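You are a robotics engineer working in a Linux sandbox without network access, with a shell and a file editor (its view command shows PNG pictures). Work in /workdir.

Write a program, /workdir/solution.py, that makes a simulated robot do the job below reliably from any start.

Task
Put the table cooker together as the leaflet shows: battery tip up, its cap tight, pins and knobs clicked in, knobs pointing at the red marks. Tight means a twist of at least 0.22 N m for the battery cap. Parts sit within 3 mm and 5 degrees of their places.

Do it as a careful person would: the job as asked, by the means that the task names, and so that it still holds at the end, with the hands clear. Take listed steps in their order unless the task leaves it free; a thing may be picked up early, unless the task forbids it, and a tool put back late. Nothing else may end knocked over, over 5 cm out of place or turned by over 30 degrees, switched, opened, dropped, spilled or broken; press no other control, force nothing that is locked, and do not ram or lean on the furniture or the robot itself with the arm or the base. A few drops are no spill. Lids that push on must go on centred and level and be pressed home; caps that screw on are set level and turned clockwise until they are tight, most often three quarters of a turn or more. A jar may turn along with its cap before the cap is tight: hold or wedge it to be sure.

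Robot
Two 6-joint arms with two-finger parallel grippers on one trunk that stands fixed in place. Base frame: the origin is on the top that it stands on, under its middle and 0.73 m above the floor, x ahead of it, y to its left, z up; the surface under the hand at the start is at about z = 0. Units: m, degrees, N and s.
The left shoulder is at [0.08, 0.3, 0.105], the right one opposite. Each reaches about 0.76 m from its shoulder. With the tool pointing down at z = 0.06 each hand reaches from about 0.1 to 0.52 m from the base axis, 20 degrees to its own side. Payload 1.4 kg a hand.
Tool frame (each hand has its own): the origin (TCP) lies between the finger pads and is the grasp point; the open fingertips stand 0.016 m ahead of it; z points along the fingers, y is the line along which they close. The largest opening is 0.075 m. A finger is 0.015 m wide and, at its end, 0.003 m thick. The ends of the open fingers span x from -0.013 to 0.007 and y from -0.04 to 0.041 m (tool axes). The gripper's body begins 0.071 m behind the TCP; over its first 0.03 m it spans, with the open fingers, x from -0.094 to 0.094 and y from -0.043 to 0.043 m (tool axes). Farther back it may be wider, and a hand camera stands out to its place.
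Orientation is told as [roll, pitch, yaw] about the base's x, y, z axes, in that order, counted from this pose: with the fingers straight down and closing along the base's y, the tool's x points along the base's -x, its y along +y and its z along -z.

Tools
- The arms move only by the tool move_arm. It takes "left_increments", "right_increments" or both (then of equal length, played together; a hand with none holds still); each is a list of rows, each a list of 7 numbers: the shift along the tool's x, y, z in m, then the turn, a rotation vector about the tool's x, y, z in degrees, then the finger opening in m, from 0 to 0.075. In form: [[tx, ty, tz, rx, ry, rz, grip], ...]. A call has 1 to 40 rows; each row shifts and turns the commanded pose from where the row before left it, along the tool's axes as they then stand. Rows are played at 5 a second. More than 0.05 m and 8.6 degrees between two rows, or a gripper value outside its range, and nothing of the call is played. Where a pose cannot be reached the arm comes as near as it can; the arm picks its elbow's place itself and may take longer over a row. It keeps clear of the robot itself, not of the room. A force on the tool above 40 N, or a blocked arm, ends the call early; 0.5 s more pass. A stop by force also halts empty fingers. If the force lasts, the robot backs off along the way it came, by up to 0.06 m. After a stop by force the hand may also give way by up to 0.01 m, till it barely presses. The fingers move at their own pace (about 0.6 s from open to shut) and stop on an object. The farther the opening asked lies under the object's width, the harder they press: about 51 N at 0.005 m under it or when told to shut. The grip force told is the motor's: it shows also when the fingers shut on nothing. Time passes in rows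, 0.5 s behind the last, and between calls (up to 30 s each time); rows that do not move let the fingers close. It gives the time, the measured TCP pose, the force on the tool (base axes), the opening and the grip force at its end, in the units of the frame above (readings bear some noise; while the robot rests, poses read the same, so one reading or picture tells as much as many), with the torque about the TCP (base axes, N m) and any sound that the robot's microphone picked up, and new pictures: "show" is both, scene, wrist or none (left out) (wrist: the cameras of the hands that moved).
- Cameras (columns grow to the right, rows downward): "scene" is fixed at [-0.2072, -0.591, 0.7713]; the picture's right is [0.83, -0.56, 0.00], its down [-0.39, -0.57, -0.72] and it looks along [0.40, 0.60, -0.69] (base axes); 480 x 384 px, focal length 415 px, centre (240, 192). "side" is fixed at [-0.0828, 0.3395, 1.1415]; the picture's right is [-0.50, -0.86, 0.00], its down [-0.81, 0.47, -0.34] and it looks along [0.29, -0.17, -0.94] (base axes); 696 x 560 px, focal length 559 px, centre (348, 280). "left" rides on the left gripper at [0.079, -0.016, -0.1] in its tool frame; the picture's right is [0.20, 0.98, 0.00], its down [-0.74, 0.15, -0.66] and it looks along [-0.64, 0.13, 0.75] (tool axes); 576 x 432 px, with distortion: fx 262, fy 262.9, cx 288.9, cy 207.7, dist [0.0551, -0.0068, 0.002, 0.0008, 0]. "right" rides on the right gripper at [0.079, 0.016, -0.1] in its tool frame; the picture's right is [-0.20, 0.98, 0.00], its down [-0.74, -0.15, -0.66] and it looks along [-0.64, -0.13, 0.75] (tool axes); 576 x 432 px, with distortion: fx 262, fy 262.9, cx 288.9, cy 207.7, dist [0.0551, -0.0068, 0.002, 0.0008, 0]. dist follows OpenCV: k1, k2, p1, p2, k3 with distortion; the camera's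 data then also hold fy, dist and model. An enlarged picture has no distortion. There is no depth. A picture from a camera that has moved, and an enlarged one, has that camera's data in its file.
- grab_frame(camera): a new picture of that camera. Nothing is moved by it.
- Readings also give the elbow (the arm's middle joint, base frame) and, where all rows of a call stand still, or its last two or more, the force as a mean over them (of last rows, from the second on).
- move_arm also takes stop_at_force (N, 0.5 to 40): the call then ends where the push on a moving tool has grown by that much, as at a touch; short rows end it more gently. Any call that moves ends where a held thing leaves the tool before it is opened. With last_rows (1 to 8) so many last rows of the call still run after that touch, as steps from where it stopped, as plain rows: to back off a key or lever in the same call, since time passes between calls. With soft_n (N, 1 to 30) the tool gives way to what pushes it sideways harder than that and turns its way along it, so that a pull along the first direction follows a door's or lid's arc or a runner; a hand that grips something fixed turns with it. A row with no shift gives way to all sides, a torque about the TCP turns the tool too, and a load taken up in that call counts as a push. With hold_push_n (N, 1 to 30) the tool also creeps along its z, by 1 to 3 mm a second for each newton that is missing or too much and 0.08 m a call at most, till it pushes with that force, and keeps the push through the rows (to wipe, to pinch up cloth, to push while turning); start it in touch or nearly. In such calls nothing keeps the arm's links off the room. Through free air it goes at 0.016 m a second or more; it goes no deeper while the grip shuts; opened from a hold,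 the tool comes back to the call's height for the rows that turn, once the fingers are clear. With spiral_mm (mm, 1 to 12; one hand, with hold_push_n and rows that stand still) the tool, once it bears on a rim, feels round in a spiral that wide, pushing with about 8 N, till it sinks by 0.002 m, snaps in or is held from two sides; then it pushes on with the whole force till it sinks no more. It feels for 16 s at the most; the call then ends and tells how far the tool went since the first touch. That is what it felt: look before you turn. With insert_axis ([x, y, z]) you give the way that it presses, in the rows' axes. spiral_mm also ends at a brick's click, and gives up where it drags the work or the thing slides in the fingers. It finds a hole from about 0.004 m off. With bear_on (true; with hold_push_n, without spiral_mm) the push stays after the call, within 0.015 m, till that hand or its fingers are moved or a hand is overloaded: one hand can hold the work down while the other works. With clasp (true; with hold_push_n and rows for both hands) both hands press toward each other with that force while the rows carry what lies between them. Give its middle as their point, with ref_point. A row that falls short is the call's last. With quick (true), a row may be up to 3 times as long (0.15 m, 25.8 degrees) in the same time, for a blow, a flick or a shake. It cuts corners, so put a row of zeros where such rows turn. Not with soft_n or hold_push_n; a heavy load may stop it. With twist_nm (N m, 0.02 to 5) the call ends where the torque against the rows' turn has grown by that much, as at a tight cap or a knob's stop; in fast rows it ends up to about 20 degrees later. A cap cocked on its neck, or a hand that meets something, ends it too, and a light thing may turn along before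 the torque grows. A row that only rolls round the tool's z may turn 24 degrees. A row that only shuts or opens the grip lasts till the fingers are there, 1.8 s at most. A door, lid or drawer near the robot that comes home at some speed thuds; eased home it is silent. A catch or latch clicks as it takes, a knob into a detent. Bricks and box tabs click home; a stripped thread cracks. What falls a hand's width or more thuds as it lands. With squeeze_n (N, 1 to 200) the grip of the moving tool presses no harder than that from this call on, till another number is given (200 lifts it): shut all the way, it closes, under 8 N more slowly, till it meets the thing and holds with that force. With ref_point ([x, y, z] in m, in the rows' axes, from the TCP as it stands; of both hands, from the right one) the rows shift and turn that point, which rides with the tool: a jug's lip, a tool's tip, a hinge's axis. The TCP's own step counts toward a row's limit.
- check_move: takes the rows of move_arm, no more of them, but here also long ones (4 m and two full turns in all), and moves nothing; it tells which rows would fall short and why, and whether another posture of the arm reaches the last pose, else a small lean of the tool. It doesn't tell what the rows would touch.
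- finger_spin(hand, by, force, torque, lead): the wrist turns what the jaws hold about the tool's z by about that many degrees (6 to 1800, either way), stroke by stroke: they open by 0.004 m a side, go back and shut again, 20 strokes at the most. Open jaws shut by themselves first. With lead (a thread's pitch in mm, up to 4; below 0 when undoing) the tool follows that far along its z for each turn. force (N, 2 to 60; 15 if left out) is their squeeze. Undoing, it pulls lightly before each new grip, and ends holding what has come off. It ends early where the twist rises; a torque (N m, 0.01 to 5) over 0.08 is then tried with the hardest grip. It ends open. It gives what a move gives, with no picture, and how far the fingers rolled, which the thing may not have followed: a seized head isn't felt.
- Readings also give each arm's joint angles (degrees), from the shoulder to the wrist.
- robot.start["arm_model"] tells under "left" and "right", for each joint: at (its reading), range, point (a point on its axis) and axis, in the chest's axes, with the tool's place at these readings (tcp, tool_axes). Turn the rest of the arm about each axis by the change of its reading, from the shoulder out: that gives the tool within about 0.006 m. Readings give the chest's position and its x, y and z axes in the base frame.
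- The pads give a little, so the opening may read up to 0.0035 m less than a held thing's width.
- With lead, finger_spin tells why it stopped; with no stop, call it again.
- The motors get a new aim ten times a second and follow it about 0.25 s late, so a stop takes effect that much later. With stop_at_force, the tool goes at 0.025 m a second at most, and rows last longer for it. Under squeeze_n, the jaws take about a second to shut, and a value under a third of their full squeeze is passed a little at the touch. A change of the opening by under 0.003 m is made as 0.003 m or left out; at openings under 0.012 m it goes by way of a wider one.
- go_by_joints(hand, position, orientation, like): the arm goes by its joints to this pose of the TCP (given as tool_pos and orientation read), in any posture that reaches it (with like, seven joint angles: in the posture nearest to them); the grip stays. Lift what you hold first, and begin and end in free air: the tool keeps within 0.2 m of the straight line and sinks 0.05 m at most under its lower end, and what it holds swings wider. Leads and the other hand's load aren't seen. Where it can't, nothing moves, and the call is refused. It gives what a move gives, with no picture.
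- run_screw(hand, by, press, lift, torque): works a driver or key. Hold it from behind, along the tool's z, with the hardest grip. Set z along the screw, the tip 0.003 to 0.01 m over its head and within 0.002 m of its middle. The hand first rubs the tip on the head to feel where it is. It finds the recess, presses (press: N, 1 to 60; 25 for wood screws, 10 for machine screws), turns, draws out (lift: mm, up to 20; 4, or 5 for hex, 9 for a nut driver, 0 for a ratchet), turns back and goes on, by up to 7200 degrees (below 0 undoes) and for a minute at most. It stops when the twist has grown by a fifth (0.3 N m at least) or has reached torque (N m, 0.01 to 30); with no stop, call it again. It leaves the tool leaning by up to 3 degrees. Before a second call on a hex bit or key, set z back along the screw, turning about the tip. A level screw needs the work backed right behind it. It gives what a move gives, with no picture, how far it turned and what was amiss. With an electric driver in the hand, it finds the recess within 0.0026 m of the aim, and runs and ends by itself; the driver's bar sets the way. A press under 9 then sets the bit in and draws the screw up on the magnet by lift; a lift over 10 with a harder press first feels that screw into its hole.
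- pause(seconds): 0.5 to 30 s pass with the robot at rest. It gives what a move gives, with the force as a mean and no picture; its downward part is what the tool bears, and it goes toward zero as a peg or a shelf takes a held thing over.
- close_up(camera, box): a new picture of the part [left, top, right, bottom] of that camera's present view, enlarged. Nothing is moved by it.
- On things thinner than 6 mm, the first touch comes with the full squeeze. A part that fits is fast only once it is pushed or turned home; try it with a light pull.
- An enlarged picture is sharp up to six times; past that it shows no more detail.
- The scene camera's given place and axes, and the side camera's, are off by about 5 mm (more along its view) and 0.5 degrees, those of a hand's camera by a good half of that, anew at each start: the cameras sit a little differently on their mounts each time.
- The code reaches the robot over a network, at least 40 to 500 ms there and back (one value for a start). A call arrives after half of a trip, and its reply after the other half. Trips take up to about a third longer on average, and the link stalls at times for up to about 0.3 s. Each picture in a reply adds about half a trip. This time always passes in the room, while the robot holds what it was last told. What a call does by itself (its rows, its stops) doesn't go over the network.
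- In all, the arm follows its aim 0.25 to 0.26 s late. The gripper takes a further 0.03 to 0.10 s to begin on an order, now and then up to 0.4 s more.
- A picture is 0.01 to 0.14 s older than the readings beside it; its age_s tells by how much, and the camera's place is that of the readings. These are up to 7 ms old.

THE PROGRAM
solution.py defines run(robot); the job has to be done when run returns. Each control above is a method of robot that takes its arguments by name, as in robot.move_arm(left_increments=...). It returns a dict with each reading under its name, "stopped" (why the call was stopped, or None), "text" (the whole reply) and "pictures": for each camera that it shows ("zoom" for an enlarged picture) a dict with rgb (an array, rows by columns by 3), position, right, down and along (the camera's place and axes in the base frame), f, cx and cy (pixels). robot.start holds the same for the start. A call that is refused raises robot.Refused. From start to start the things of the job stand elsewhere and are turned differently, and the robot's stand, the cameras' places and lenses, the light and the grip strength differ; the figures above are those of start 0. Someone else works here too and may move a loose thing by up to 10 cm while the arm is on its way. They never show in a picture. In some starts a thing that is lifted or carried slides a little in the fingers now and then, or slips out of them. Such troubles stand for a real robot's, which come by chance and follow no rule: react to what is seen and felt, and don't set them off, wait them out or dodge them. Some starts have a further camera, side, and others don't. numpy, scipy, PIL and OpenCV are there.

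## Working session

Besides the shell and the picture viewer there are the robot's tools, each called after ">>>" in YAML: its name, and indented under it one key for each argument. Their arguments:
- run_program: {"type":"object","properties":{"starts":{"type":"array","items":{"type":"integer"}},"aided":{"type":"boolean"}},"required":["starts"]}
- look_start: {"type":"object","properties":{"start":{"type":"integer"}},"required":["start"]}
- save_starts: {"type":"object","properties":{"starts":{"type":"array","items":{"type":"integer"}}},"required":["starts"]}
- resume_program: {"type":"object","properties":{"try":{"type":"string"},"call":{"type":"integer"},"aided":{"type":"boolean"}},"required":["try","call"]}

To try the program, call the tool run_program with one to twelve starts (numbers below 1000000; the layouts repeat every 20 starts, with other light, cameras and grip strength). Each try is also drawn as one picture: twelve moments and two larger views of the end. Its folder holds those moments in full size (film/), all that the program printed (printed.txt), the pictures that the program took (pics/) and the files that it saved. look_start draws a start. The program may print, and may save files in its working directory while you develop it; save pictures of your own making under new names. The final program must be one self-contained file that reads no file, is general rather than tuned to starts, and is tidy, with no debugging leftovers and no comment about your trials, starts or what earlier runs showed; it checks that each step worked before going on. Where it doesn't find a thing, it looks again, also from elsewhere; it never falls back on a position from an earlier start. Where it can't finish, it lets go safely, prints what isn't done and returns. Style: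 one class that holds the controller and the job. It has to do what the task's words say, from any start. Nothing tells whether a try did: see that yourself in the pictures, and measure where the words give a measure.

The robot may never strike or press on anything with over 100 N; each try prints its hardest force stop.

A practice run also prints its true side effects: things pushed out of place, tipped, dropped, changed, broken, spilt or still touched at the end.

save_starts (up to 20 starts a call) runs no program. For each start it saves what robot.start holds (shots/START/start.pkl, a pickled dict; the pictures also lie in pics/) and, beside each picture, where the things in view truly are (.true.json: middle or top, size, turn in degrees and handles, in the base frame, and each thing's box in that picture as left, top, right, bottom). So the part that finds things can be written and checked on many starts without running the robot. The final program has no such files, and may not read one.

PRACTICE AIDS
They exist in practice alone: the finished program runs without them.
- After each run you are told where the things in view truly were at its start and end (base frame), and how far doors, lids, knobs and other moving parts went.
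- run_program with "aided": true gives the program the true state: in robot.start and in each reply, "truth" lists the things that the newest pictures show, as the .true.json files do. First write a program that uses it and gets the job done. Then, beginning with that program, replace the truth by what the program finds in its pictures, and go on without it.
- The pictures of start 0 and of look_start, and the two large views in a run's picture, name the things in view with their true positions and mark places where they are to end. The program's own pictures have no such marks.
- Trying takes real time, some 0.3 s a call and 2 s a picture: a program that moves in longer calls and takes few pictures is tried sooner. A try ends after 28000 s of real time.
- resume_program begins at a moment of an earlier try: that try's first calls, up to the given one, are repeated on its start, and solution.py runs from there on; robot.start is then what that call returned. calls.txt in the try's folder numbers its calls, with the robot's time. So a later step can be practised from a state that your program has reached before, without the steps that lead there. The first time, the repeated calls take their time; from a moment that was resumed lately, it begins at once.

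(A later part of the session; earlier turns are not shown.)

>>> run_program:
  starts: [3]
  aided: true

```text
start 3: the program ran to its end; ended at 4 s after 8 calls; force stops 0; side effects: none; picture: runs/002_start3/film.png
truly, at the start (base frame, m): table cooker middle [0.298, 0.128, 0.044], turned -86.0 degrees; drip pan middle [0.283, -0.125, 0.009], turned -90.0 degrees; burner head middle [0.231, 0.508, 0.01], turned 12.0 degrees; inner flame crown middle [0.495, -0.252, 0.011], turned 33.0 degrees; brass flame ring middle [0.334, 0.463, 0.006], turned -117.0 degrees; flame ring cover middle [0.181, 0.362, 0.006], turned 130.0 degrees; crown cover middle [0.161, -0.277, 0.007], turned 14.0 degrees; wind guard middle [0.492, -0.119, 0.011], turned -94.0 degrees; pot rest middle [0.466, 0.352, 0.032], turned -89.0 degrees; pot rest middle [0.428, 0.351, 0.032], turned -89.0 degrees; pot rest middle [0.39, 0.35, 0.032], turned -89.0 degrees; pot rest middle [0.352, 0.349, 0.032], turned -89.0 degrees; battery middle [0.463, -0.323, 0.031], turned -53.0 degrees; knob collar middle [0.151, -0.065, 0.004], turned 161.0 degrees; knob collar middle [0.055, -0.149, 0.004], turned -41.0 degrees; spark plug middle [0.562, 0.518, 0.006], turned -152.0 degrees
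truly, at the end (base frame, m): table cooker middle [0.298, 0.128, 0.044], turned -86.0 degrees; drip pan middle [0.283, -0.125, 0.009], turned -90.0 degrees; burner head middle [0.231, 0.508, 0.01], turned 12.0 degrees; inner flame crown middle [0.495, -0.252, 0.011], turned 33.0 degrees; brass flame ring middle [0.334, 0.463, 0.006], turned -117.0 degrees; flame ring cover middle [0.181, 0.362, 0.006], turned 130.0 degrees; crown cover middle [0.161, -0.277, 0.007], turned 14.0 degrees; wind guard middle [0.492, -0.119, 0.011], turned -94.0 degrees; pot rest middle [0.466, 0.352, 0.032], turned -89.0 degrees; pot rest middle [0.428, 0.351, 0.032], turned -89.0 degrees; pot rest middle [0.39, 0.35, 0.032], turned -89.0 degrees; pot rest middle [0.352, 0.349, 0.032], turned -89.0 degrees; battery middle [0.463, -0.323, 0.031], turned -53.0 degrees; knob collar middle [0.151, -0.065, 0.004], turned 161.0 degrees; knob collar middle [0.055, -0.149, 0.004], turned -41.0 degrees; spark plug middle [0.562, 0.518, 0.006], turned -152.0 degrees
-0.119, 0.011], 'size': [0.141, 0.141, 0.022], 'yaw': -94.0, 'tilt': 0, 'foot_top_z': [0.0, 0.022]}
{'name': 'pot rest', 'centre': [0.466, 0.352, 0.032], 'size': [0.04, 0.006, 0.056], 'yaw': -89.0, 'tilt': 0, 'foot_top_z': [0.004, 0.06]}
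{'name': 'pot rest', 'centre': [0.428, 0.351, 0.032], 'size': [0.04, 0.006, 0.056], 'yaw': -89.0, 'tilt': 0, 'foot_top_z': [0.004, 0.06]}
{'name': 'pot rest', 'centre': [0.39, 0.35, 0.032], 'size': [0.04, 0.006, 0.056], 'yaw': -89.0, 'tilt': 0, 'foot_top_z': [0.004, 0.06]}
{'name': 'pot rest', 'centre': [0.352, 0.349, 0.032], 'size': [0.04, 0.006, 0.056], 'yaw': -89.0, 'tilt': 0, 'foot_top_z': [0.004, 0.06]}
{'name': 'battery', 'centre': [0.463, -0.323, 0.031], 'size': [0.033, 0.033, 0.061], 'yaw': -53.0, 'tilt': 0, 'foot_top_z': [0.0, 0.061]}
{'name': 'knob collar', 'centre': [0.151, -0.065, 0.004], 'size': [0.044, 0.044, 0.008], 'yaw': 161.0, 'tilt': 0, 'foot_top_z': [0.0, 0.008]}
{'name': 'knob collar', 'centre': [0.055, -0.149, 0.004], 'size': [0.044, 0.044, 0.008], 'yaw': -41.0, 'tilt': 0, 'foot_top_z': [0.0, 0.008]}
{'name': 'spark plug', 'centre': [0.562, 0.518, 0.006], 'size': [0.011, 0.011, 0.035], 'yaw': -152.0, 'tilt': 90, 'foot_top_z': [0.0, 0.011]}
clock: 2.9
left_tool_pos: [0.299, 0.4822, 0.1472]
left_orientation: [-1.1, 2.0, 2.1]
left_contact_force: [0.3, 0.6, 0.1]
left_torque: [0.01, 0.04, -0.09]
left_opening: 0.0749
left_gripper_force: 0.1
left_joint angles: [-33.0, 16.8, 0.0, 80.6, 84.9, 90.1, -30.8]
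left_elbow: [0.1411, 0.3519, 0.358]
right_tool_pos: [0.3985, -0.2929, 0.1215]
right_orientation: [0.7, 1.0, -0.1]
right_contact_force: [-0.3, 0.1, 0.5]
right_torque: [0.0, 0.0, 0.0]
right_opening: 0.0749
right_gripper_force: 0.0
right_joint angles: [0.7, 25.9, 0.0, 73.8, 81.4, 89.3, 0.9]
right_elbow: [0.1951, -0.2981, 0.3431]
left joints allow a turn about the tool's z of: [90.0, -150.0]
the left forearm leant on something, up to 12 N
chest position: [-0.0, 0.0001, 0.1051]
chest axes: [[1.0, 0.0001, 0.0], [-0.0001, 1.0, 0.0], [0.0, 0.0, 1.0]]
head pan, tilt: [11.5, 64.8]
stops so far: 1
stopped in row 5 (left hand): the arm was blocked (forearm on something outside); the commanded pose is now the measured one
3.20 times; it has an f, cx and cy of its own
{'position': array([-0.0989,  0.0124,  0.6199]), 'right': array([ 0.1987, -0.9801,  0.    ]), 'down': array([-0.8869, -0.1798, -0.4255]), 'along': array([ 0.417 ,  0.0846, -0.905 ]), 'f': 639.2, 'cx': 256.0, 'cy': 582.4, 'age_s': 0.118, 'rgb': (384, 480, 3)}
```

```bash
cd /workdir && ls -R runs/002_start3; cat runs/002_start3/calls.txt; head -c 1500 runs/002_start3/printed.txt
```

```text
runs/002_start3:
calls.txt
film
film.png
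pics
printed.txt
solution.py

runs/002_start3/film:
00_0s.png
01_0s.png
02_0s.png
03_3s.png
04_3s.png
05_3s.png
06_3s.png
07_3s.png
08_3s.png
09_4s.png
10_4s.png
11_4s.png

runs/002_start3/pics:
000_left.json
000_left.png
000_right.json
000_right.png
000_scene.json
000_scene.png
000_side.json
000_side.png
002_left.json
002_left.png
002_scene.json
002_scene.png
003_zoom.json
003_zoom.png
004_zoom.json
004_zoom.png
005_zoom.json
005_zoom.png
006_zoom.json
006_zoom.png
007_zoom.json
007_zoom.png
008_zoom.json
008_zoom.png
1 1.0 s move_arm
2 2.9 s move_arm
3 3.1 s close_up
4 3.2 s close_up
5 3.3 s close_up
6 3.4 s close_up
7 3.5 s close_up
8 3.6 s close_up
dict_keys(['stopped', 'text', 'clock', 'left_tool_pos', 'left_orientation', 'left_contact_force', 'left_torque', 'left_opening', 'left_gripper_force', 'left_joint angles', 'left_elbow', 'right_tool_pos', 'right_orientation', 'right_contact_force', 'right_torque', 'right_opening', 'right_gripper_force', 'right_joint angles', 'right_elbow', 'chest position', 'chest axes', 'head pan, tilt', 'truth', 'pictures', 'arm_model'])
{'name': 'table cooker', 'centre': [0.298, 0.128, 0.044], 'size': [0.27, 0.222, 0.087], 'yaw': -86.0, 'tilt': 0, 'foot_top_z': [0.0, 0.087]}
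{'name': 'drip pan', 'centre': [0.283, -0.125, 0.009], 'size': [0.159, 0.159, 0.018], 'yaw': -90.0, 'tilt': 0, 'foot_top_z': [0.0, 0.018]}
{'name': 'burner head', 'centre': [0.231, 0.508, 0.01], 'size': [0.056, 0.056, 0.02], 'yaw': 12.0, 'tilt': 0, 'foot_top_z': [0.0, 0.02]}
{'name': 'inner flame crown', 'centre': [0.495, -0.252, 0.011], 'size': [0.026, 0.026, 0.022], 'yaw': 33.0, 'tilt': 0, 'foot_top_z': [0.0, 0.022]}
{'name': 'brass flame ring', 'centre': [0.334, 0.463, 0.006], 'size': [0.058, 0.057, 0.012], 'yaw': -117.0, 'tilt': 0, 'foot_top_z': [0.0, 0.012]}
{'name': 'flame ring cover', 'centre': [0.181, 0.362, 0.006], 'size': [0.059, 0.058, 0.012], 'yaw': 130.0, 'tilt': 0, 'foot_top_z': [0.0, 0.012]}
{'name': 'crown cover', 'centre': [0.161, -0.277, 0.007], 'size': [0.029, 0.029, 0.014], 'yaw': 14.0, 'tilt': 0, 'foot_top_z': [0.0, 0.014]}
{'name': 'wind guard', 'centre': [0.492, -0.119, 0.011], 'size': [0.141, 0.1
```

View /workdir/runs/002_start3/film.png

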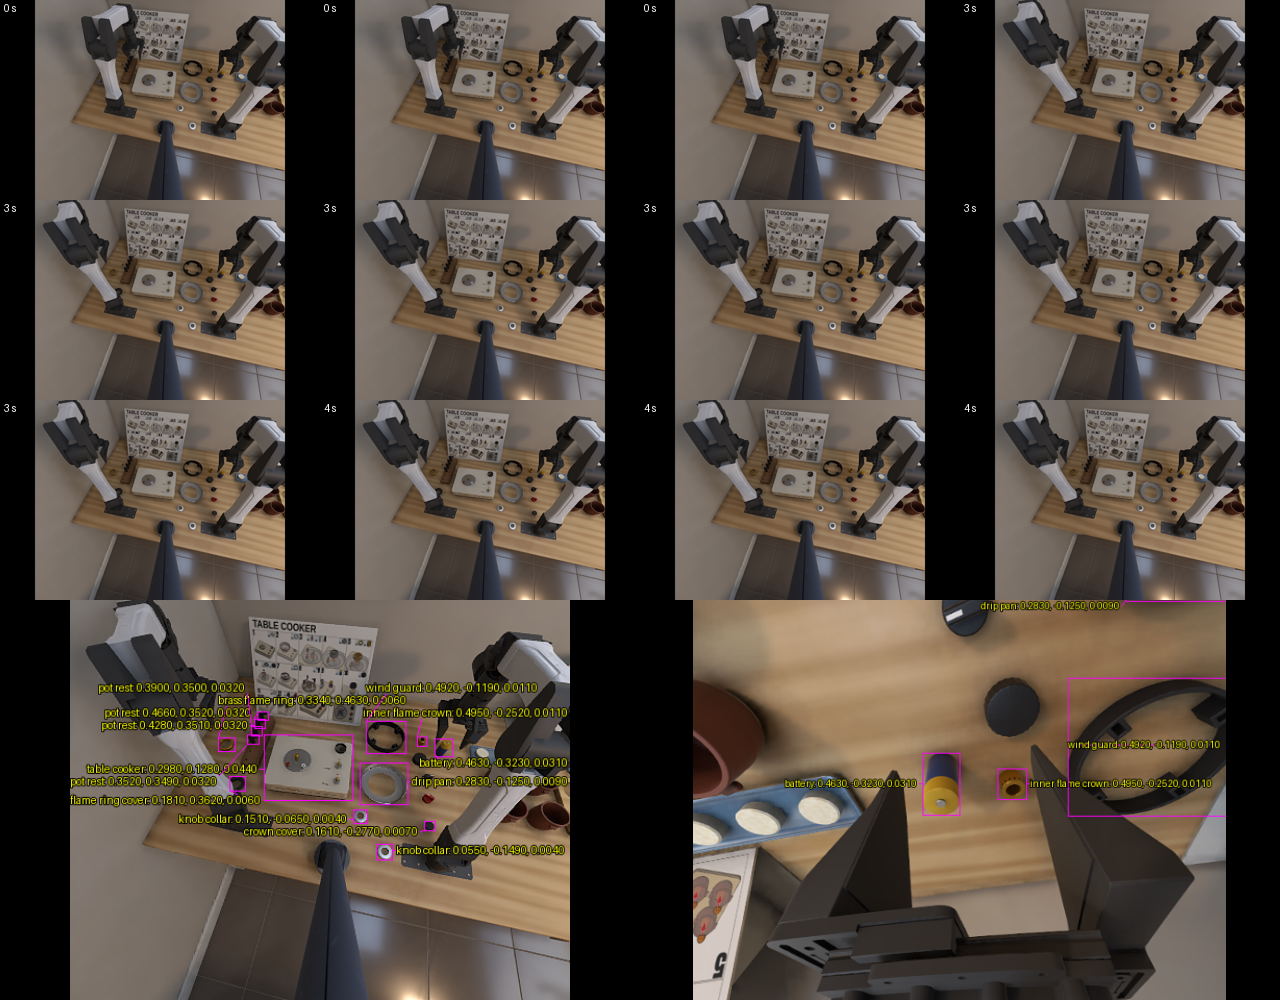

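```bash
cd /workdir && python3 - <<'E'
import cv2,numpy as np
d='runs/002_start3/pics/'
ims=[cv2.imread(d+f'00{i}_zoom.png') for i in range(3,9)]
print([i.shape for i in ims])
ims=[cv2.resize(i,(720,576),interpolation=cv2.INTER_CUBIC) for i in ims]
cv2.imwrite('/tmp/a.png',np.vstack([np.hstack(ims[1:3]),np.hstack(ims[3:5])]))
cv2.imwrite('/tmp/b.png',np.hstack([ims[0],ims[5]]))
E
```

```text
[(384, 480, 3), (384, 480, 3), (384, 480, 3), (384, 480, 3), (384, 480, 3), (384, 480, 3)]
```

View /tmp/a.png

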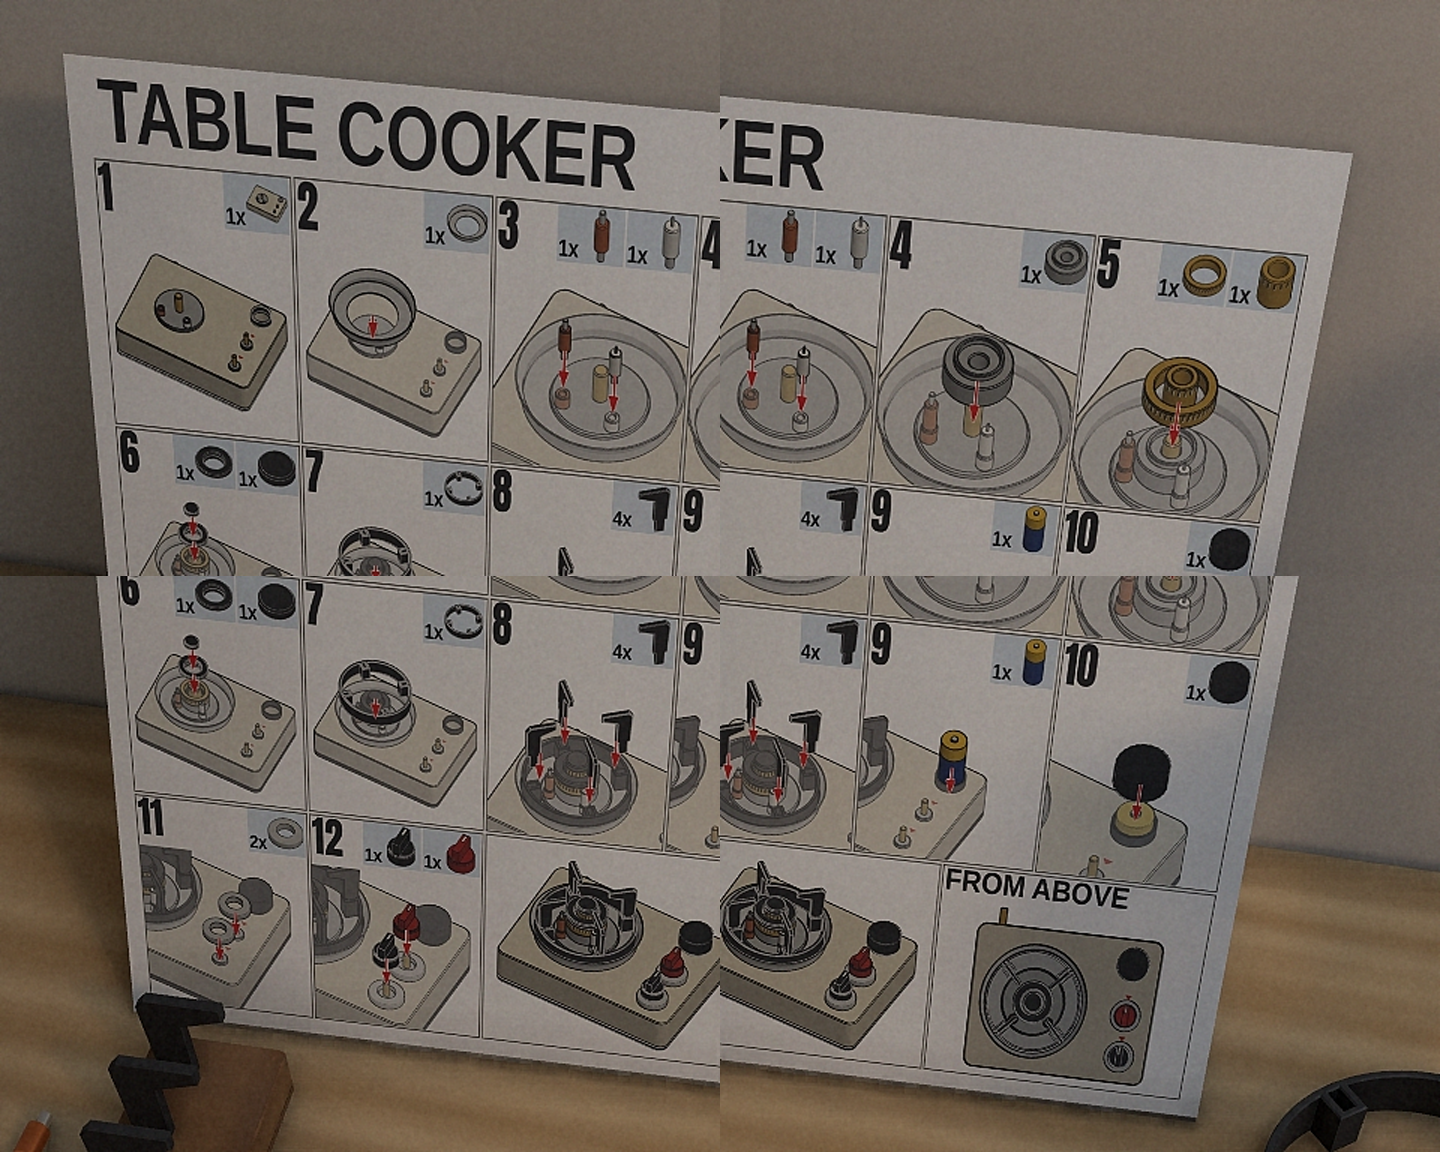

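View /tmp/b.png

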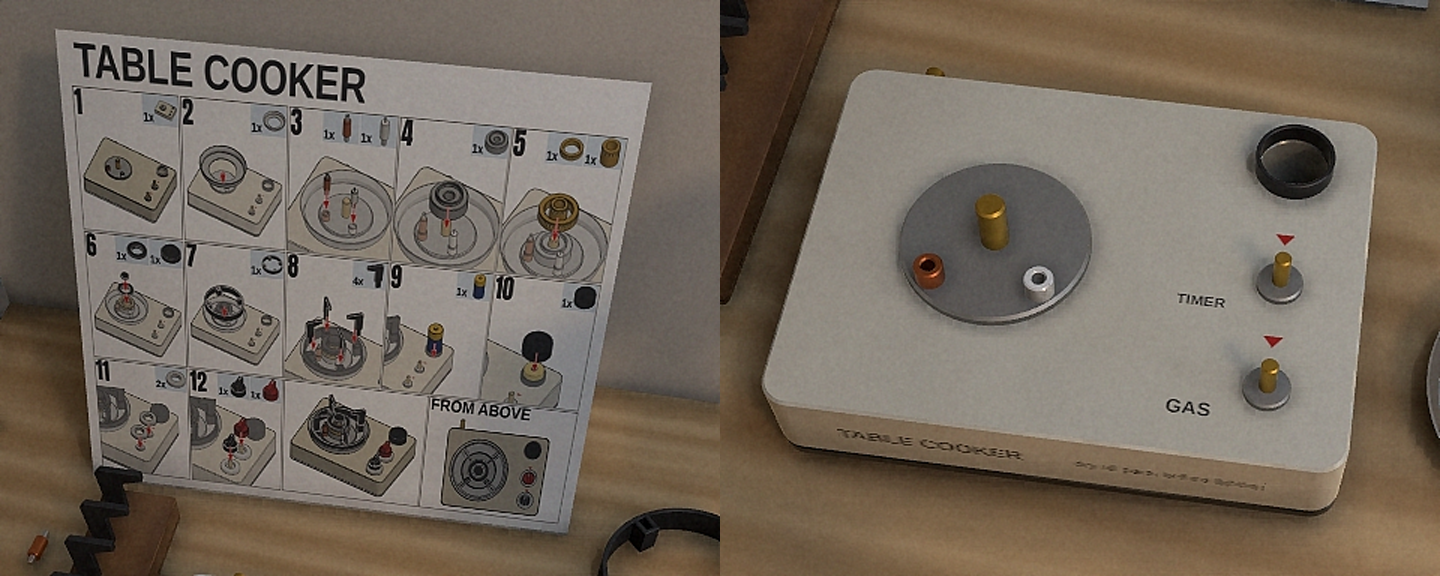

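```bash
cd /workdir && python3 - <<'E'
import cv2,numpy as np
d='runs/002_start3/'
a=cv2.imread(d+'pics/002_left.png');b=cv2.imread(d+'pics/002_scene.png');c=cv2.imread(d+'pics/000_side.png')
print(cv2.imread(d+'film/05_3s.png').shape)
H=560
r=lambda i:cv2.resize(i,(int(i.shape[1]*H/i.shape[0]),H))
cv2.imwrite('/tmp/a.png',np.hstack([r(a),r(b),r(c)]))
import pickle
ims=[pickle.load(open(f'shots/{i}/start.pkl','rb'))['pictures']['side']['rgb'][:,:,::-1] for i in (1,2,6,8,13,17)]
cv2.imwrite('/tmp/b.png',np.vstack([np.hstack(ims[:3]),np.hstack(ims[3:])]))
E
tail -c 2500 runs/002_start3/printed.txt | head -5
```

```text
(400, 640, 3)
-0.119, 0.011], 'size': [0.141, 0.141, 0.022], 'yaw': -94.0, 'tilt': 0, 'foot_top_z': [0.0, 0.022]}
{'name': 'pot rest', 'centre': [0.466, 0.352, 0.032], 'size': [0.04, 0.006, 0.056], 'yaw': -89.0, 'tilt': 0, 'foot_top_z': [0.004, 0.06]}
{'name': 'pot rest', 'centre': [0.428, 0.351, 0.032], 'size': [0.04, 0.006, 0.056], 'yaw': -89.0, 'tilt': 0, 'foot_top_z': [0.004, 0.06]}
{'name': 'pot rest', 'centre': [0.39, 0.35, 0.032], 'size': [0.04, 0.006, 0.056], 'yaw': -89.0, 'tilt': 0, 'foot_top_z': [0.004, 0.06]}
{'name': 'pot rest', 'centre': [0.352, 0.349, 0.032], 'size': [0.04, 0.006, 0.056], 'yaw': -89.0, 'tilt': 0, 'foot_top_z': [0.004, 0.06]}
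```

View /tmp/a.png

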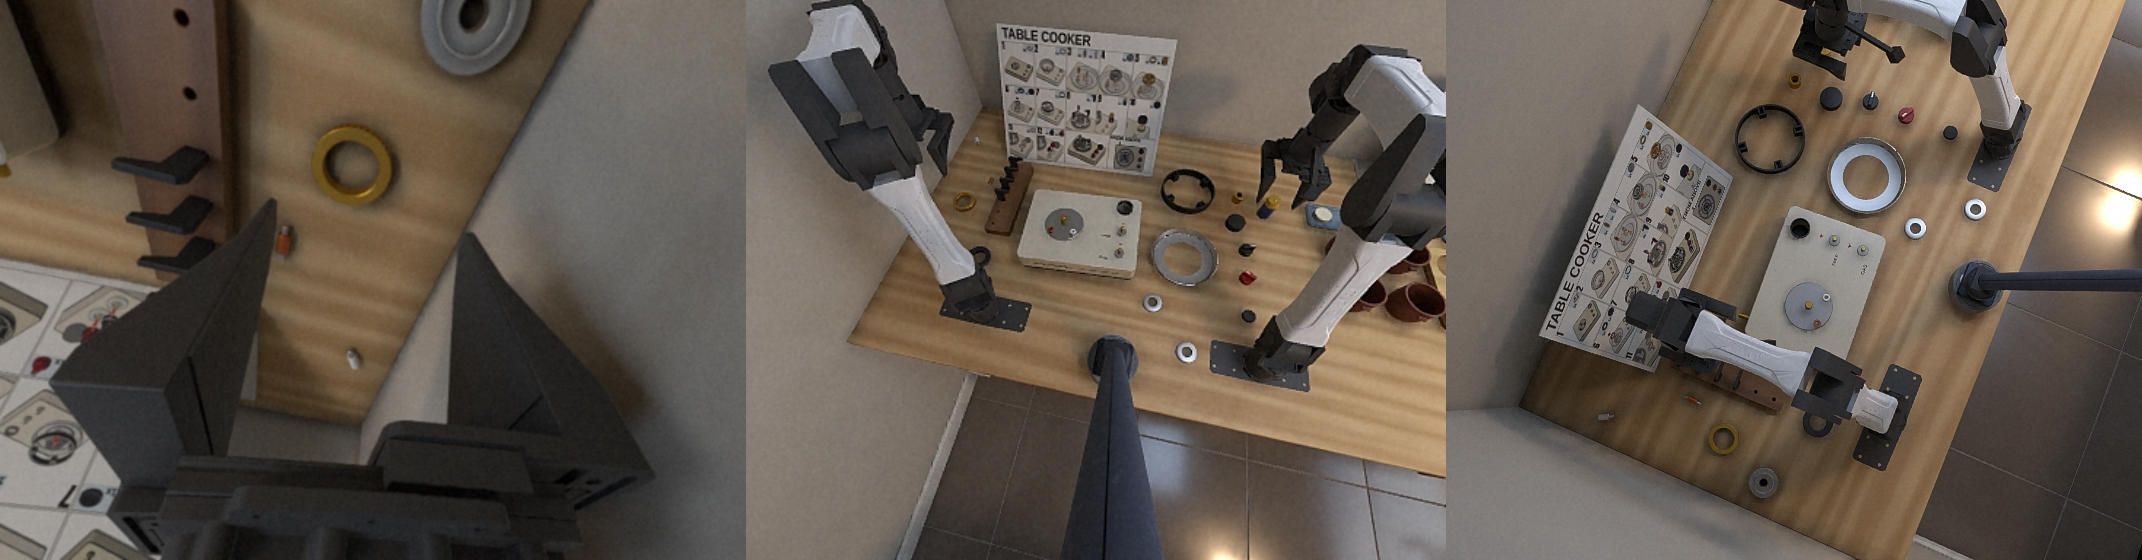

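View /tmp/b.png

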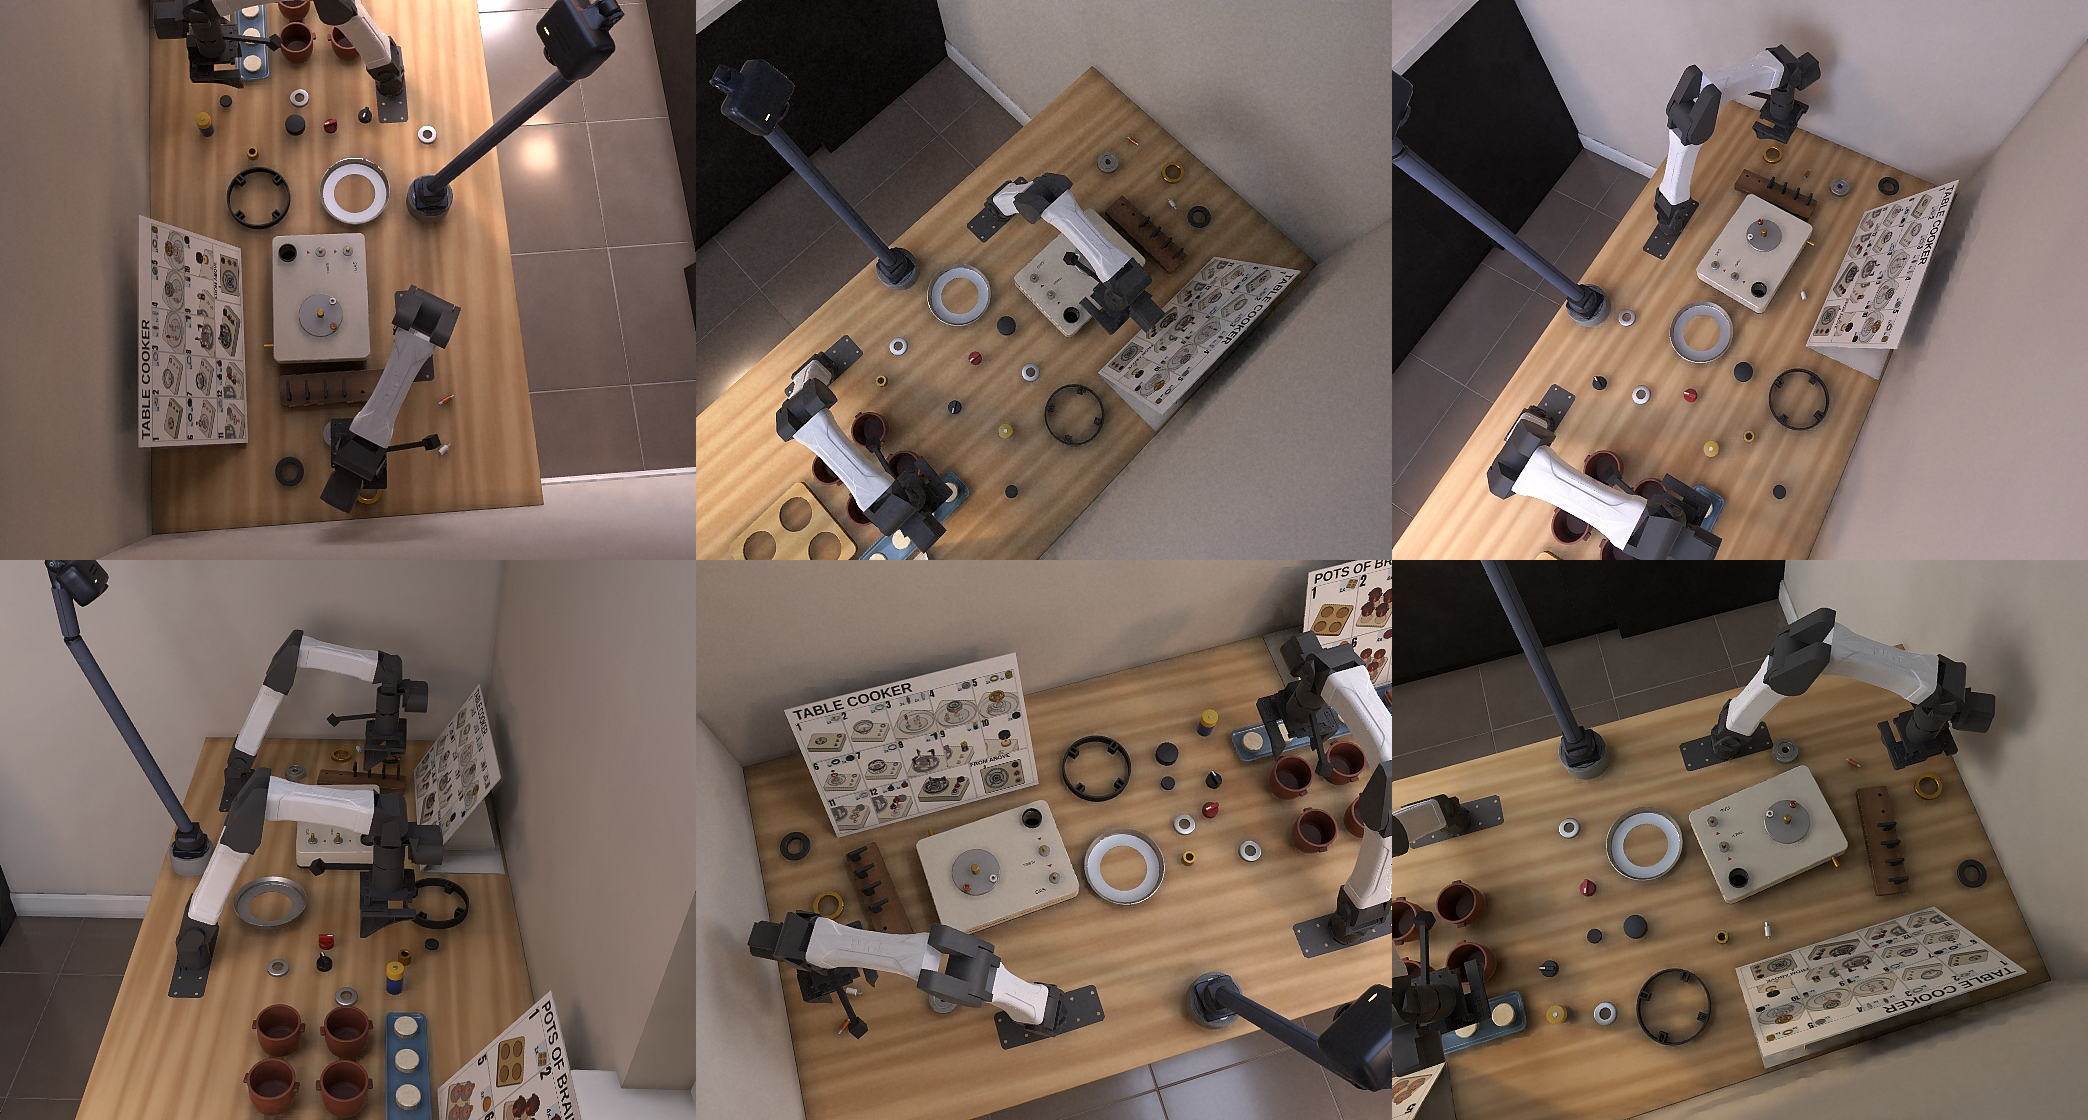

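```bash
mkdir -p /workdir/dev && cd /workdir
python3 - <<'E'
import pickle,numpy as np
np.set_printoptions(precision=4,suppress=True,linewidth=150)
for i in (0,1,4,7):
  s=pickle.load(open(f'shots/{i}/start.pkl','rb'))
  for h in ('left','right'):
    m=s['arm_model'][h]
    P=np.array(m['point']);A=np.array(m['axis']);q=np.array(m['at']);R=np.array(m['tool_axes']).T;t=np.array(m['tcp'])
    # wrist point: on axis 6 closest to axis 5
    M=np.c_[A[5],-A[6]];k=np.linalg.lstsq(M,P[6]-P[5],rcond=None)[0];W=P[5]+k[0]*A[5];W2=P[6]+k[1]*A[6]
    u=np.cross(A[1],[0,0,1])
    ang=lambda v:np.degrees(np.arctan2(v[2],v@u))
    a2=ang(P[3]-P[1]);a3=ang(P[4]-P[3]);a5=ang(A[5]*np.sign(A[5]@u))
    d=W-P[4];e=A[5]*np.sign(A[5]@u)
    print(i,h,'L',np.linalg.norm(P[3]-P[1]).round(4),np.linalg.norm(P[4]-P[3]).round(4),'a2+q2',(a2+q[1]).round(2),'a3-a2+q3',(a3-a2+q[3]).round(2),'a5-a3+q4',(a5-a3+q[4]).round(2),'W-P4',np.array([d@e,d@A[1],d@np.cross(e,A[1])]),'W in tool',R.T@(W-t),np.linalg.norm(W-W2).round(4),'ax6',R.T@A[6], 'ax5 in tool',np.degrees(np.arctan2((R.T@A[5])[1],(R.T@A[5])[0])).round(2),q[6], np.degrees(np.arcsin(R[:,2]@A[1])).round(2),q[5], np.degrees(np.arctan2(u[1],u[0])).round(2),q[0])
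    p=s['pictures'][h]
    from scipy.spatial.transform import Rotation as Ro
    Rt=Ro.from_euler('xyz',s[h+'_orientation'],degrees=True).as_matrix()@np.diag([-1,1,-1])
    print('    cam',Rt.T@(p['position']-s[h+'_tool_pos']),Rt.T@p['right'],Rt.T@p['down'],Rt.T@p['along'],p['f'],p['fy'],p['cx'],p['cy'],p['dist'],np.abs(Rt-R).max().round(4))
E
```

```text
0 left L 0.264 0.2522 a2+q2 90.0 a3-a2+q3 13.75 a5-a3+q4 76.24 W-P4 [ 0.0001  0.0001 -0.0739] W in tool [-0.044   0.     -0.1663] 0.0 ax6 [ 0.0001 -0.     -1.    ] ax5 in tool -179.18 0.82 -0.92 89.08 -0.7 0.7
    cam [ 0.0784 -0.0172 -0.1   ] [0.2032 0.9791 0.0003] [-0.7375  0.1533 -0.6578] [-0.6441  0.1335  0.7533] 262.0 262.9 288.9 207.7 [ 0.0551 -0.0068  0.002   0.0008  0.    ] 0.0006
0 right L 0.264 0.2522 a2+q2 90.01 a3-a2+q3 13.75 a5-a3+q4 76.23 W-P4 [ 0.0001 -0.     -0.074 ] W in tool [-0.0441  0.     -0.1663] 0.0 ax6 [-0.      0.      0.9999] ax5 in tool -0.88 0.88 0.76 89.24 0.51 0.51
    cam [ 0.0787  0.0166 -0.1004] [-0.2025  0.9793 -0.0013] [-0.7378 -0.1536 -0.6574] [-0.644  -0.1322  0.7536] 262.0 262.9 288.9 207.7 [ 0.0551 -0.0068  0.002   0.0008  0.    ] 0.0008
1 left L 0.2641 0.2523 a2+q2 90.0 a3-a2+q3 13.75 a5-a3+q4 76.25 W-P4 [ 0.      0.0001 -0.074 ] W in tool [-0.044   0.0001 -0.1663] 0.0001 ax6 [-0.      0.     -1.0001] ax5 in tool 121.71 -58.28 0.49 90.49 59.03 -59.03
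    cam [ 0.0795 -0.015  -0.1002] [0.2035 0.9791 0.0001] [-0.7382  0.1535 -0.6569] [-0.6432  0.1338  0.7539] 262.0 262.9 288.9 207.7 [ 0.0551 -0.0068  0.002   0.0008  0.    ] 0.0007
1 right L 0.264 0.2522 a2+q2 90.02 a3-a2+q3 13.73 a5-a3+q4 76.25 W-P4 [ 0.0001 -0.0001 -0.0739] W in tool [-0.044  -0.     -0.1663] 0.0 ax6 [-0.0001 -0.      1.    ] ax5 in tool -0.81 0.81 0.88 89.12 0.67 0.67
    cam [ 0.079   0.0157 -0.101 ] [-0.2034  0.9791  0.0008] [-0.7384 -0.1528 -0.6567] [-0.6429 -0.1343  0.7541] 262.0 262.9 288.9 207.7 [ 0.0551 -0.0068  0.002   0.0008  0.    ] 0.0007
4 left L 0.2641 0.2522 a2+q2 90.01 a3-a2+q3 13.75 a5-a3+q4 76.25 W-P4 [ 0.     0.    -0.074] W in tool [-0.044   0.     -0.1664] 0.0 ax6 [-0.0001  0.     -1.0001] ax5 in tool 118.71 -61.29 0.56 90.56 62.5 -62.5
    cam [ 0.0776 -0.0162 -0.0999] [ 0.202   0.9794 -0.0007] [-0.7393  0.1521 -0.656 ] [-0.6424  0.1329  0.7547] 262.0 262.9 288.9 207.7 [ 0.0551 -0.0068  0.002   0.0008  0.    ] 0.0006
4 right L 0.2641 0.2522 a2+q2 90.0 a3-a2+q3 13.75 a5-a3+q4 76.25 W-P4 [ 0.0001 -0.     -0.0739] W in tool [-0.044  -0.0001 -0.1663] 0.0 ax6 [-0.      0.      0.9999] ax5 in tool -1.06 1.06 0.84 89.15 0.48 0.48
    cam [ 0.0789  0.0164 -0.1007] [-0.2037  0.9791 -0.0008] [-0.7388 -0.1543 -0.656 ] [-0.6424 -0.1331  0.7547] 262.0 262.9 288.9 207.7 [ 0.0551 -0.0068  0.002   0.0008  0.    ] 0.0005
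7 left L 0.264 0.2522 a2+q2 90.0 a3-a2+q3 13.77 a5-a3+q4 76.24 W-P4 [-0.    -0.    -0.074] W in tool [-0.0439  0.     -0.1663] 0.0 ax6 [ 0.  0. -1.] ax5 in tool -179.08 0.92 -0.71 89.29 -0.58 0.58
    cam [ 0.0794 -0.0154 -0.1003] [ 0.2038  0.979  -0.0004] [-0.7377  0.1533 -0.6575] [-0.6437  0.1342  0.7535] 262.0 262.9 288.9 207.7 [ 0.0551 -0.0068  0.002   0.0008  0.    ] 0.0007
7 right L 0.2641 0.2522 a2+q2 89.99 a3-a2+q3 13.78 a5-a3+q4 76.23 W-P4 [ 0.     -0.0001 -0.0741] W in tool [-0.044  -0.0001 -0.1663] 0.0001 ax6 [-0.     -0.      1.0001] ax5 in tool -0.92 0.92 0.72 89.28 0.57 0.57
    cam [ 0.0788  0.0158 -0.1007] [-0.2031  0.9792 -0.0012] [-0.7372 -0.1536 -0.658 ] [-0.6444 -0.1327  0.753 ] 262.0 262.9 288.9 207.7 [ 0.0551 -0.0068  0.002   0.0008  0.    ] 0.0009
```

```bash
cd /workdir && cat > dev/kin.py <<'E'
import numpy as np, cv2
from scipy.spatial.transform import Rotation as Rot
DOWN=np.diag([-1.,1.,-1.])
BASE={'left':np.array([.06,.3,.105]),'right':np.array([.06,-.3,.105])}
UPPER,FORE,WRIST,BEND=.264,.2522,.074,np.radians(13.76)
W_TOOL=np.array([-.044,0,-.1663])
LO=np.radians([-173,-88,2,-88,-88,-118]);HI=np.radians([148,118,175,88,88,118])
def rot(v): return Rot.from_rotvec(v).as_matrix()
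def rotvec(R): return Rot.from_matrix(R).as_rotvec()
def pose(R=None,p=(0,0,0)):
    p=np.asarray(p,float)
    R=np.eye(3) if R is None else np.asarray(R)
    T=np.zeros(np.broadcast_shapes(R.shape[:-2],p.shape[:-1])+(4,4));T[...,:3,:3]=R;T[...,:3,3]=p;T[...,3,3]=1
    return T
def inv(T): return np.linalg.inv(T)
def apply(T,P): return np.asarray(P)@T[:3,:3].T+T[:3,3]
def axis_rot(k,a):
    a=np.asarray(a,float);R=np.zeros(a.shape+(3,3));i,j=(k+1)%3,(k+2)%3
    R[...,k,k]=1;R[...,i,i]=R[...,j,j]=np.cos(a);R[...,j,i]=np.sin(a);R[...,i,j]=-np.sin(a)
    return R
def rx(a):return axis_rot(0,a)
def ry(a):return axis_rot(1,a)
def rz(a):return axis_rot(2,a)
def joints(r,h):
    a=np.array(r[h+'_joint angles'],float)[[0,1,3,4,5,6]];a[4]-=90
    if h=='left': a[[0,4,5]]*=-1
    return np.radians(a)
def links(h,q):
    """frames: turret, upper arm, forearm, wrist link, wrist head, tool"""
    q=np.asarray(q,float);Z=rz(q[...,0])
    R1=Z@ry(q[...,1]-np.pi/2);p1=BASE[h]+.02*Z[...,0]
    R2=Z@ry(q[...,1]+q[...,2]-np.pi/2-BEND);p2=p1+UPPER*R1[...,0]
    R3=Z@ry(q[...,1]+q[...,2]+q[...,3]-np.pi);p3=p2+FORE*R2[...,0]
    R4=R3@rx(-q[...,4]);p4=p3-WRIST*R3[...,2]
    R5=R4@rz(-q[...,5])@DOWN;p5=p4-R5@W_TOOL
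    return [pose(Z,BASE[h]),pose(R1,p1),pose(R2,p2),pose(R3,p3),pose(R4,p4),pose(R5,p5)]
def fk(h,q): return links(h,q)[-1]
def ik(h,T):
    R=T[...,:3,:3];W=T[...,:3,3]+R@W_TOOL-BASE[h]
    q0=np.arctan2(W[...,1],W[...,0]);Z=rz(q0)
    M=np.swapaxes(Z,-1,-2)@R@DOWN
    e=np.arctan2(M[...,0,2],M[...,2,2]);q4=np.arcsin(np.clip(M[...,1,2],-1,1))
    q5=-np.arctan2(M[...,1,0],M[...,1,1])
    r=np.hypot(W[...,0],W[...,1])-.02+WRIST*np.sin(e);z=W[...,2]+WRIST*np.cos(e)
    c=(r*r+z*z-UPPER**2-FORE**2)/(2*UPPER*FORE);b=np.arccos(np.clip(c,-1,1))
    q1=np.pi/2-np.arctan2(z,r)-np.arctan2(FORE*np.sin(b),UPPER+FORE*np.cos(b));q2=b+BEND
    q=np.stack([q0,q1,q2,e+np.pi-q1-q2,q4,q5],-1)
    margin=np.minimum(np.minimum(q-LO,HI-q).min(-1),np.where(abs(c)<1,b-.15,-1))
    return q,margin
def read_pose(r,h):
    return pose(Rot.from_euler('xyz',r[h+'_orientation'],degrees=True).as_matrix()@DOWN,r[h+'_tool_pos'])
def cam_pose(p):
    R=np.c_[p['right'],p['down'],p['along']];u,_,v=np.linalg.svd(R)
    return pose(u@v,p['position'])
def project(p,X):
    """X in camera frame"""
    x,y=X[...,0]/X[...,2],X[...,1]/X[...,2]
    if p.get('dist') is not None:
        k1,k2,p1,p2,k3=p['dist'];r=x*x+y*y;g=1+r*(k1+r*(k2+r*k3))
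        x,y=x*g+2*p1*x*y+p2*(r+2*x*x),y*g+p1*(r+2*y*y)+2*p2*x*y
    return np.stack([p['cx']+p['f']*x,p['cy']+p.get('fy',p['f'])*y],-1)
def unproject(p,uv):
    uv=np.asarray(uv,float);t=(uv-[p['cx'],p['cy']])/[p['f'],p.get('fy',p['f'])];X=np.concatenate([t,np.ones(t.shape[:-1]+(1,))],-1)
    if p.get('dist') is not None:
        for _ in range(8): X[...,:2]+=(uv-project(p,X))/p['f']*.9
    return X
def down(x,y,z,yaw=0,lean=0,side=0):
    return pose(rz(np.radians(yaw))@ry(-np.radians(lean))@rx(np.radians(side))@DOWN,[x,y,z])
E
cat > dev/ex.py <<'E'
import pickle
from kin import *
class Ex:
    def __init__(s,robot):
        s.robot=robot;s.r=robot.start;s.cmd={h:read_pose(s.r,h) for h in BASE};s.grip={h:.075 for h in BASE};s.log=[]
    def T(s,h): return read_pose(s.r,h)
    def q(s,h): return joints(s.r,h)
    def call(s,name,**k):
        r=getattr(s.robot,name)(**k)
        if 'left_tool_pos' in r: s.r=r
        return r
    def play(s,h,Ts,grip=None,**k):
        if grip is not None: s.grip[h]=grip
        rows=[];A=s.cmd[h]
        for T in Ts:
            D=inv(A)@T;rows.append([*D[:3,3],*np.degrees(rotvec(D[:3,:3])),s.grip[h]]);A=T
        for i in range(0,len(rows),40):
            r=s.call('move_arm',**{h+'_increments':[[float(x) for x in w] for w in rows[i:i+40]]},**k)
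            if r['stopped']:
                print('STOP',r['stopped']);s.cmd[h]=s.T(h);return r
        s.cmd[h]=A;return r
    def line(s,h,T,step=.03,**k):
        A=s.cmd[h];w=rotvec(T[:3,:3]@A[:3,:3].T);d=T[:3,3]-A[:3,3]
        n=int(max(np.linalg.norm(d)/step,np.degrees(np.linalg.norm(w))/8))+1
        return s.play(h,[pose(rot(w*i/n)@A[:3,:3],A[:3,3]+d*i/n) for i in range(1,n+1)],**k)
    def goq(s,h,q,**k):
        q0,_=ik(h,s.cmd[h]);n=1
        while True:
            Ts=fk(h,q0+(q-q0)*np.linspace(0,1,n+1)[:,None]);D=inv(Ts[:-1])@Ts[1:]
            if np.linalg.norm(D[:,:3,3],axis=1).max()<.04 and np.linalg.norm(rotvec(D[:,:3,:3]),axis=1).max()<.14: break
            n+=1
        return s.play(h,Ts[1:],**k)
    def go(s,h,T,**k):
        q,m=ik(h,T)
        if m<0: print('unreachable',T[:3,3],np.degrees(q).round(0));return None
        return s.goq(h,q,**k)
    def keep(s,tag,h,p):
        s.log.append(dict(tag=tag,h=h,pic=p,r={k:v for k,v in s.r.items() if k not in('pictures',)},cmd={a:b.copy() for a,b in s.cmd.items()}))
    def shot(s,cam,tag=''):
        p=s.call('grab_frame',camera=cam)['pictures'][cam];s.keep(tag,cam,p);s.last=getattr(s,'last',{});s.last[cam]=p;return p
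    def zoom(s,cam,box,tag=''):
        p=s.call('close_up',camera=cam,box=[int(b) for b in box])['pictures']['zoom'];p['box']=box;s.keep(tag,cam,p);return p
    def zoom_at(s,cam,X,rad,tag='',C=None):
        p=s.robot.start['pictures'][cam]
        if C is None:
            C=cam_pose(p)
            if cam in BASE: C=s.T(cam)@inv(read_pose(s.robot.start,cam))@C
        Y=apply(inv(C),X);u,v=project(p,Y);H,W=p['rgb'].shape[:2]
        hh=min(max(rad*p['f']/Y[2],H/12),H/2);hw=hh*W/H
        u=np.clip(u,hw,W-hw);v=np.clip(v,hh,H-hh)
        return s.zoom(cam,[u-hw,v-hh,u+hw,v+hh],tag)
    def save(s,name='log.pkl'): pickle.dump(s.log,open(name,'wb'))
E
cd dev && python3 - <<'E'
from kin import *
import pickle
for i in (0,1,4,7):
  s=pickle.load(open(f'../shots/{i}/start.pkl','rb'))
  for h in BASE:
    q=joints(s,h);T=read_pose(s,h);D=inv(T)@fk(h,q);print(D[:3,3].round(4),np.degrees(rotvec(D[:3,:3])).round(2),np.degrees(ik(h,T)[0]-q).round(2))
q=np.random.uniform(-1,1,(5,6))*.6+[0,.4,1.4,.5,0,0];print(np.abs(ik('left',fk('left',q))[0]-q).max())
E
cd .. && cat > solution.py <<'E'
import sys,os,time
sys.path.insert(0,'/workdir/dev')
print(os.getcwd(),os.listdir('.'))
from ex import *
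def run(robot):
    e=Ex(robot)
    tr={t['name']:t for t in robot.start['truth']}
    c=np.array(tr['table cooker']['centre']);c[2]=.06
    t0=time.time()
    print(robot.check_move(left_increments=[[0,0,-.3,0,0,0,.075]])['text'])
    h='left'
    e.line(h,down(.3,.3,.15))
    rng=np.random.default_rng(0)
    M=inv(read_pose(robot.start,h))@cam_pose(robot.start['pictures'][h])
    n=0
    while n<24:
        T=down(rng.uniform(.15,.40),rng.uniform(.1,.5),rng.uniform(.14,.28),rng.uniform(-120,120),rng.uniform(-30,30),rng.uniform(-30,30))
        q,m=ik(h,T)
        if m<.08: continue
        Y=apply(inv(T@M),c);u,v=project(robot.start['pictures'][h],Y)
        if not(Y[2]>.15 and 200<u<380 and 70<v<150): continue
        q0=ik(h,e.cmd[h])[0];Ls=links(h,q0+(q-q0)*np.linspace(0,1,20)[:,None])
        if Ls[5][:,2,3].min()<.13 or (Ls[5]@M)[:,2,3].min()<.15 or Ls[4][:,0,3].max()>.45 or Ls[4][:,1,3].max()>.58: continue
        r=e.goq(h,q);n+=1
        D=inv(e.cmd[h])@e.T(h)
        print(n,np.degrees(q).round(0),'dq',np.degrees(e.q(h)-q).round(2),'dp',((e.T(h)[:3,3]-T[:3,3])*1000).round(1),r[h+'_contact_force'],r['clock'],round(time.time()-t0,1))
        e.shot(h,'cooker');e.zoom_at(h,c,.11,'cooker')
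    e.save()
E
```

```text
[ 0.0001 -0.     -0.0001] [-0.01 -0.09  0.  ] [ 0.01  0.11 -0.13  0.11  0.01  0.01]
[ 0.0003 -0.      0.0005] [-0.09  0.11  0.  ] [ 0.04 -0.02 -0.1   0.01  0.09  0.04]
[0.     0.0001 0.0001] [ 0.   -0.    0.01] [-0.02 -0.02 -0.01  0.02 -0.   -0.02]
[-0.0001  0.0004 -0.0004] [ 0.01 -0.09 -0.  ] [-0.06  0.05  0.03  0.01 -0.01 -0.06]
[0.     0.0002 0.0002] [ 0.02  0.08 -0.  ] [ 0.01 -0.1   0.07 -0.03  0.06  0.01]
[-0.0001 -0.0001  0.0002] [0.02 0.02 0.  ] [ 0.   -0.03 -0.01  0.03 -0.02  0.  ]
[-0.0003 -0.0001 -0.0005] [-0.01 -0.09  0.  ] [ 0.01  0.01  0.12 -0.04  0.01  0.01]
[-0.0003  0.0001 -0.    ] [ 0.02 -0.09 -0.  ] [-0.02  0.01  0.    0.08 -0.02 -0.02]
7.771561172376096e-16
```

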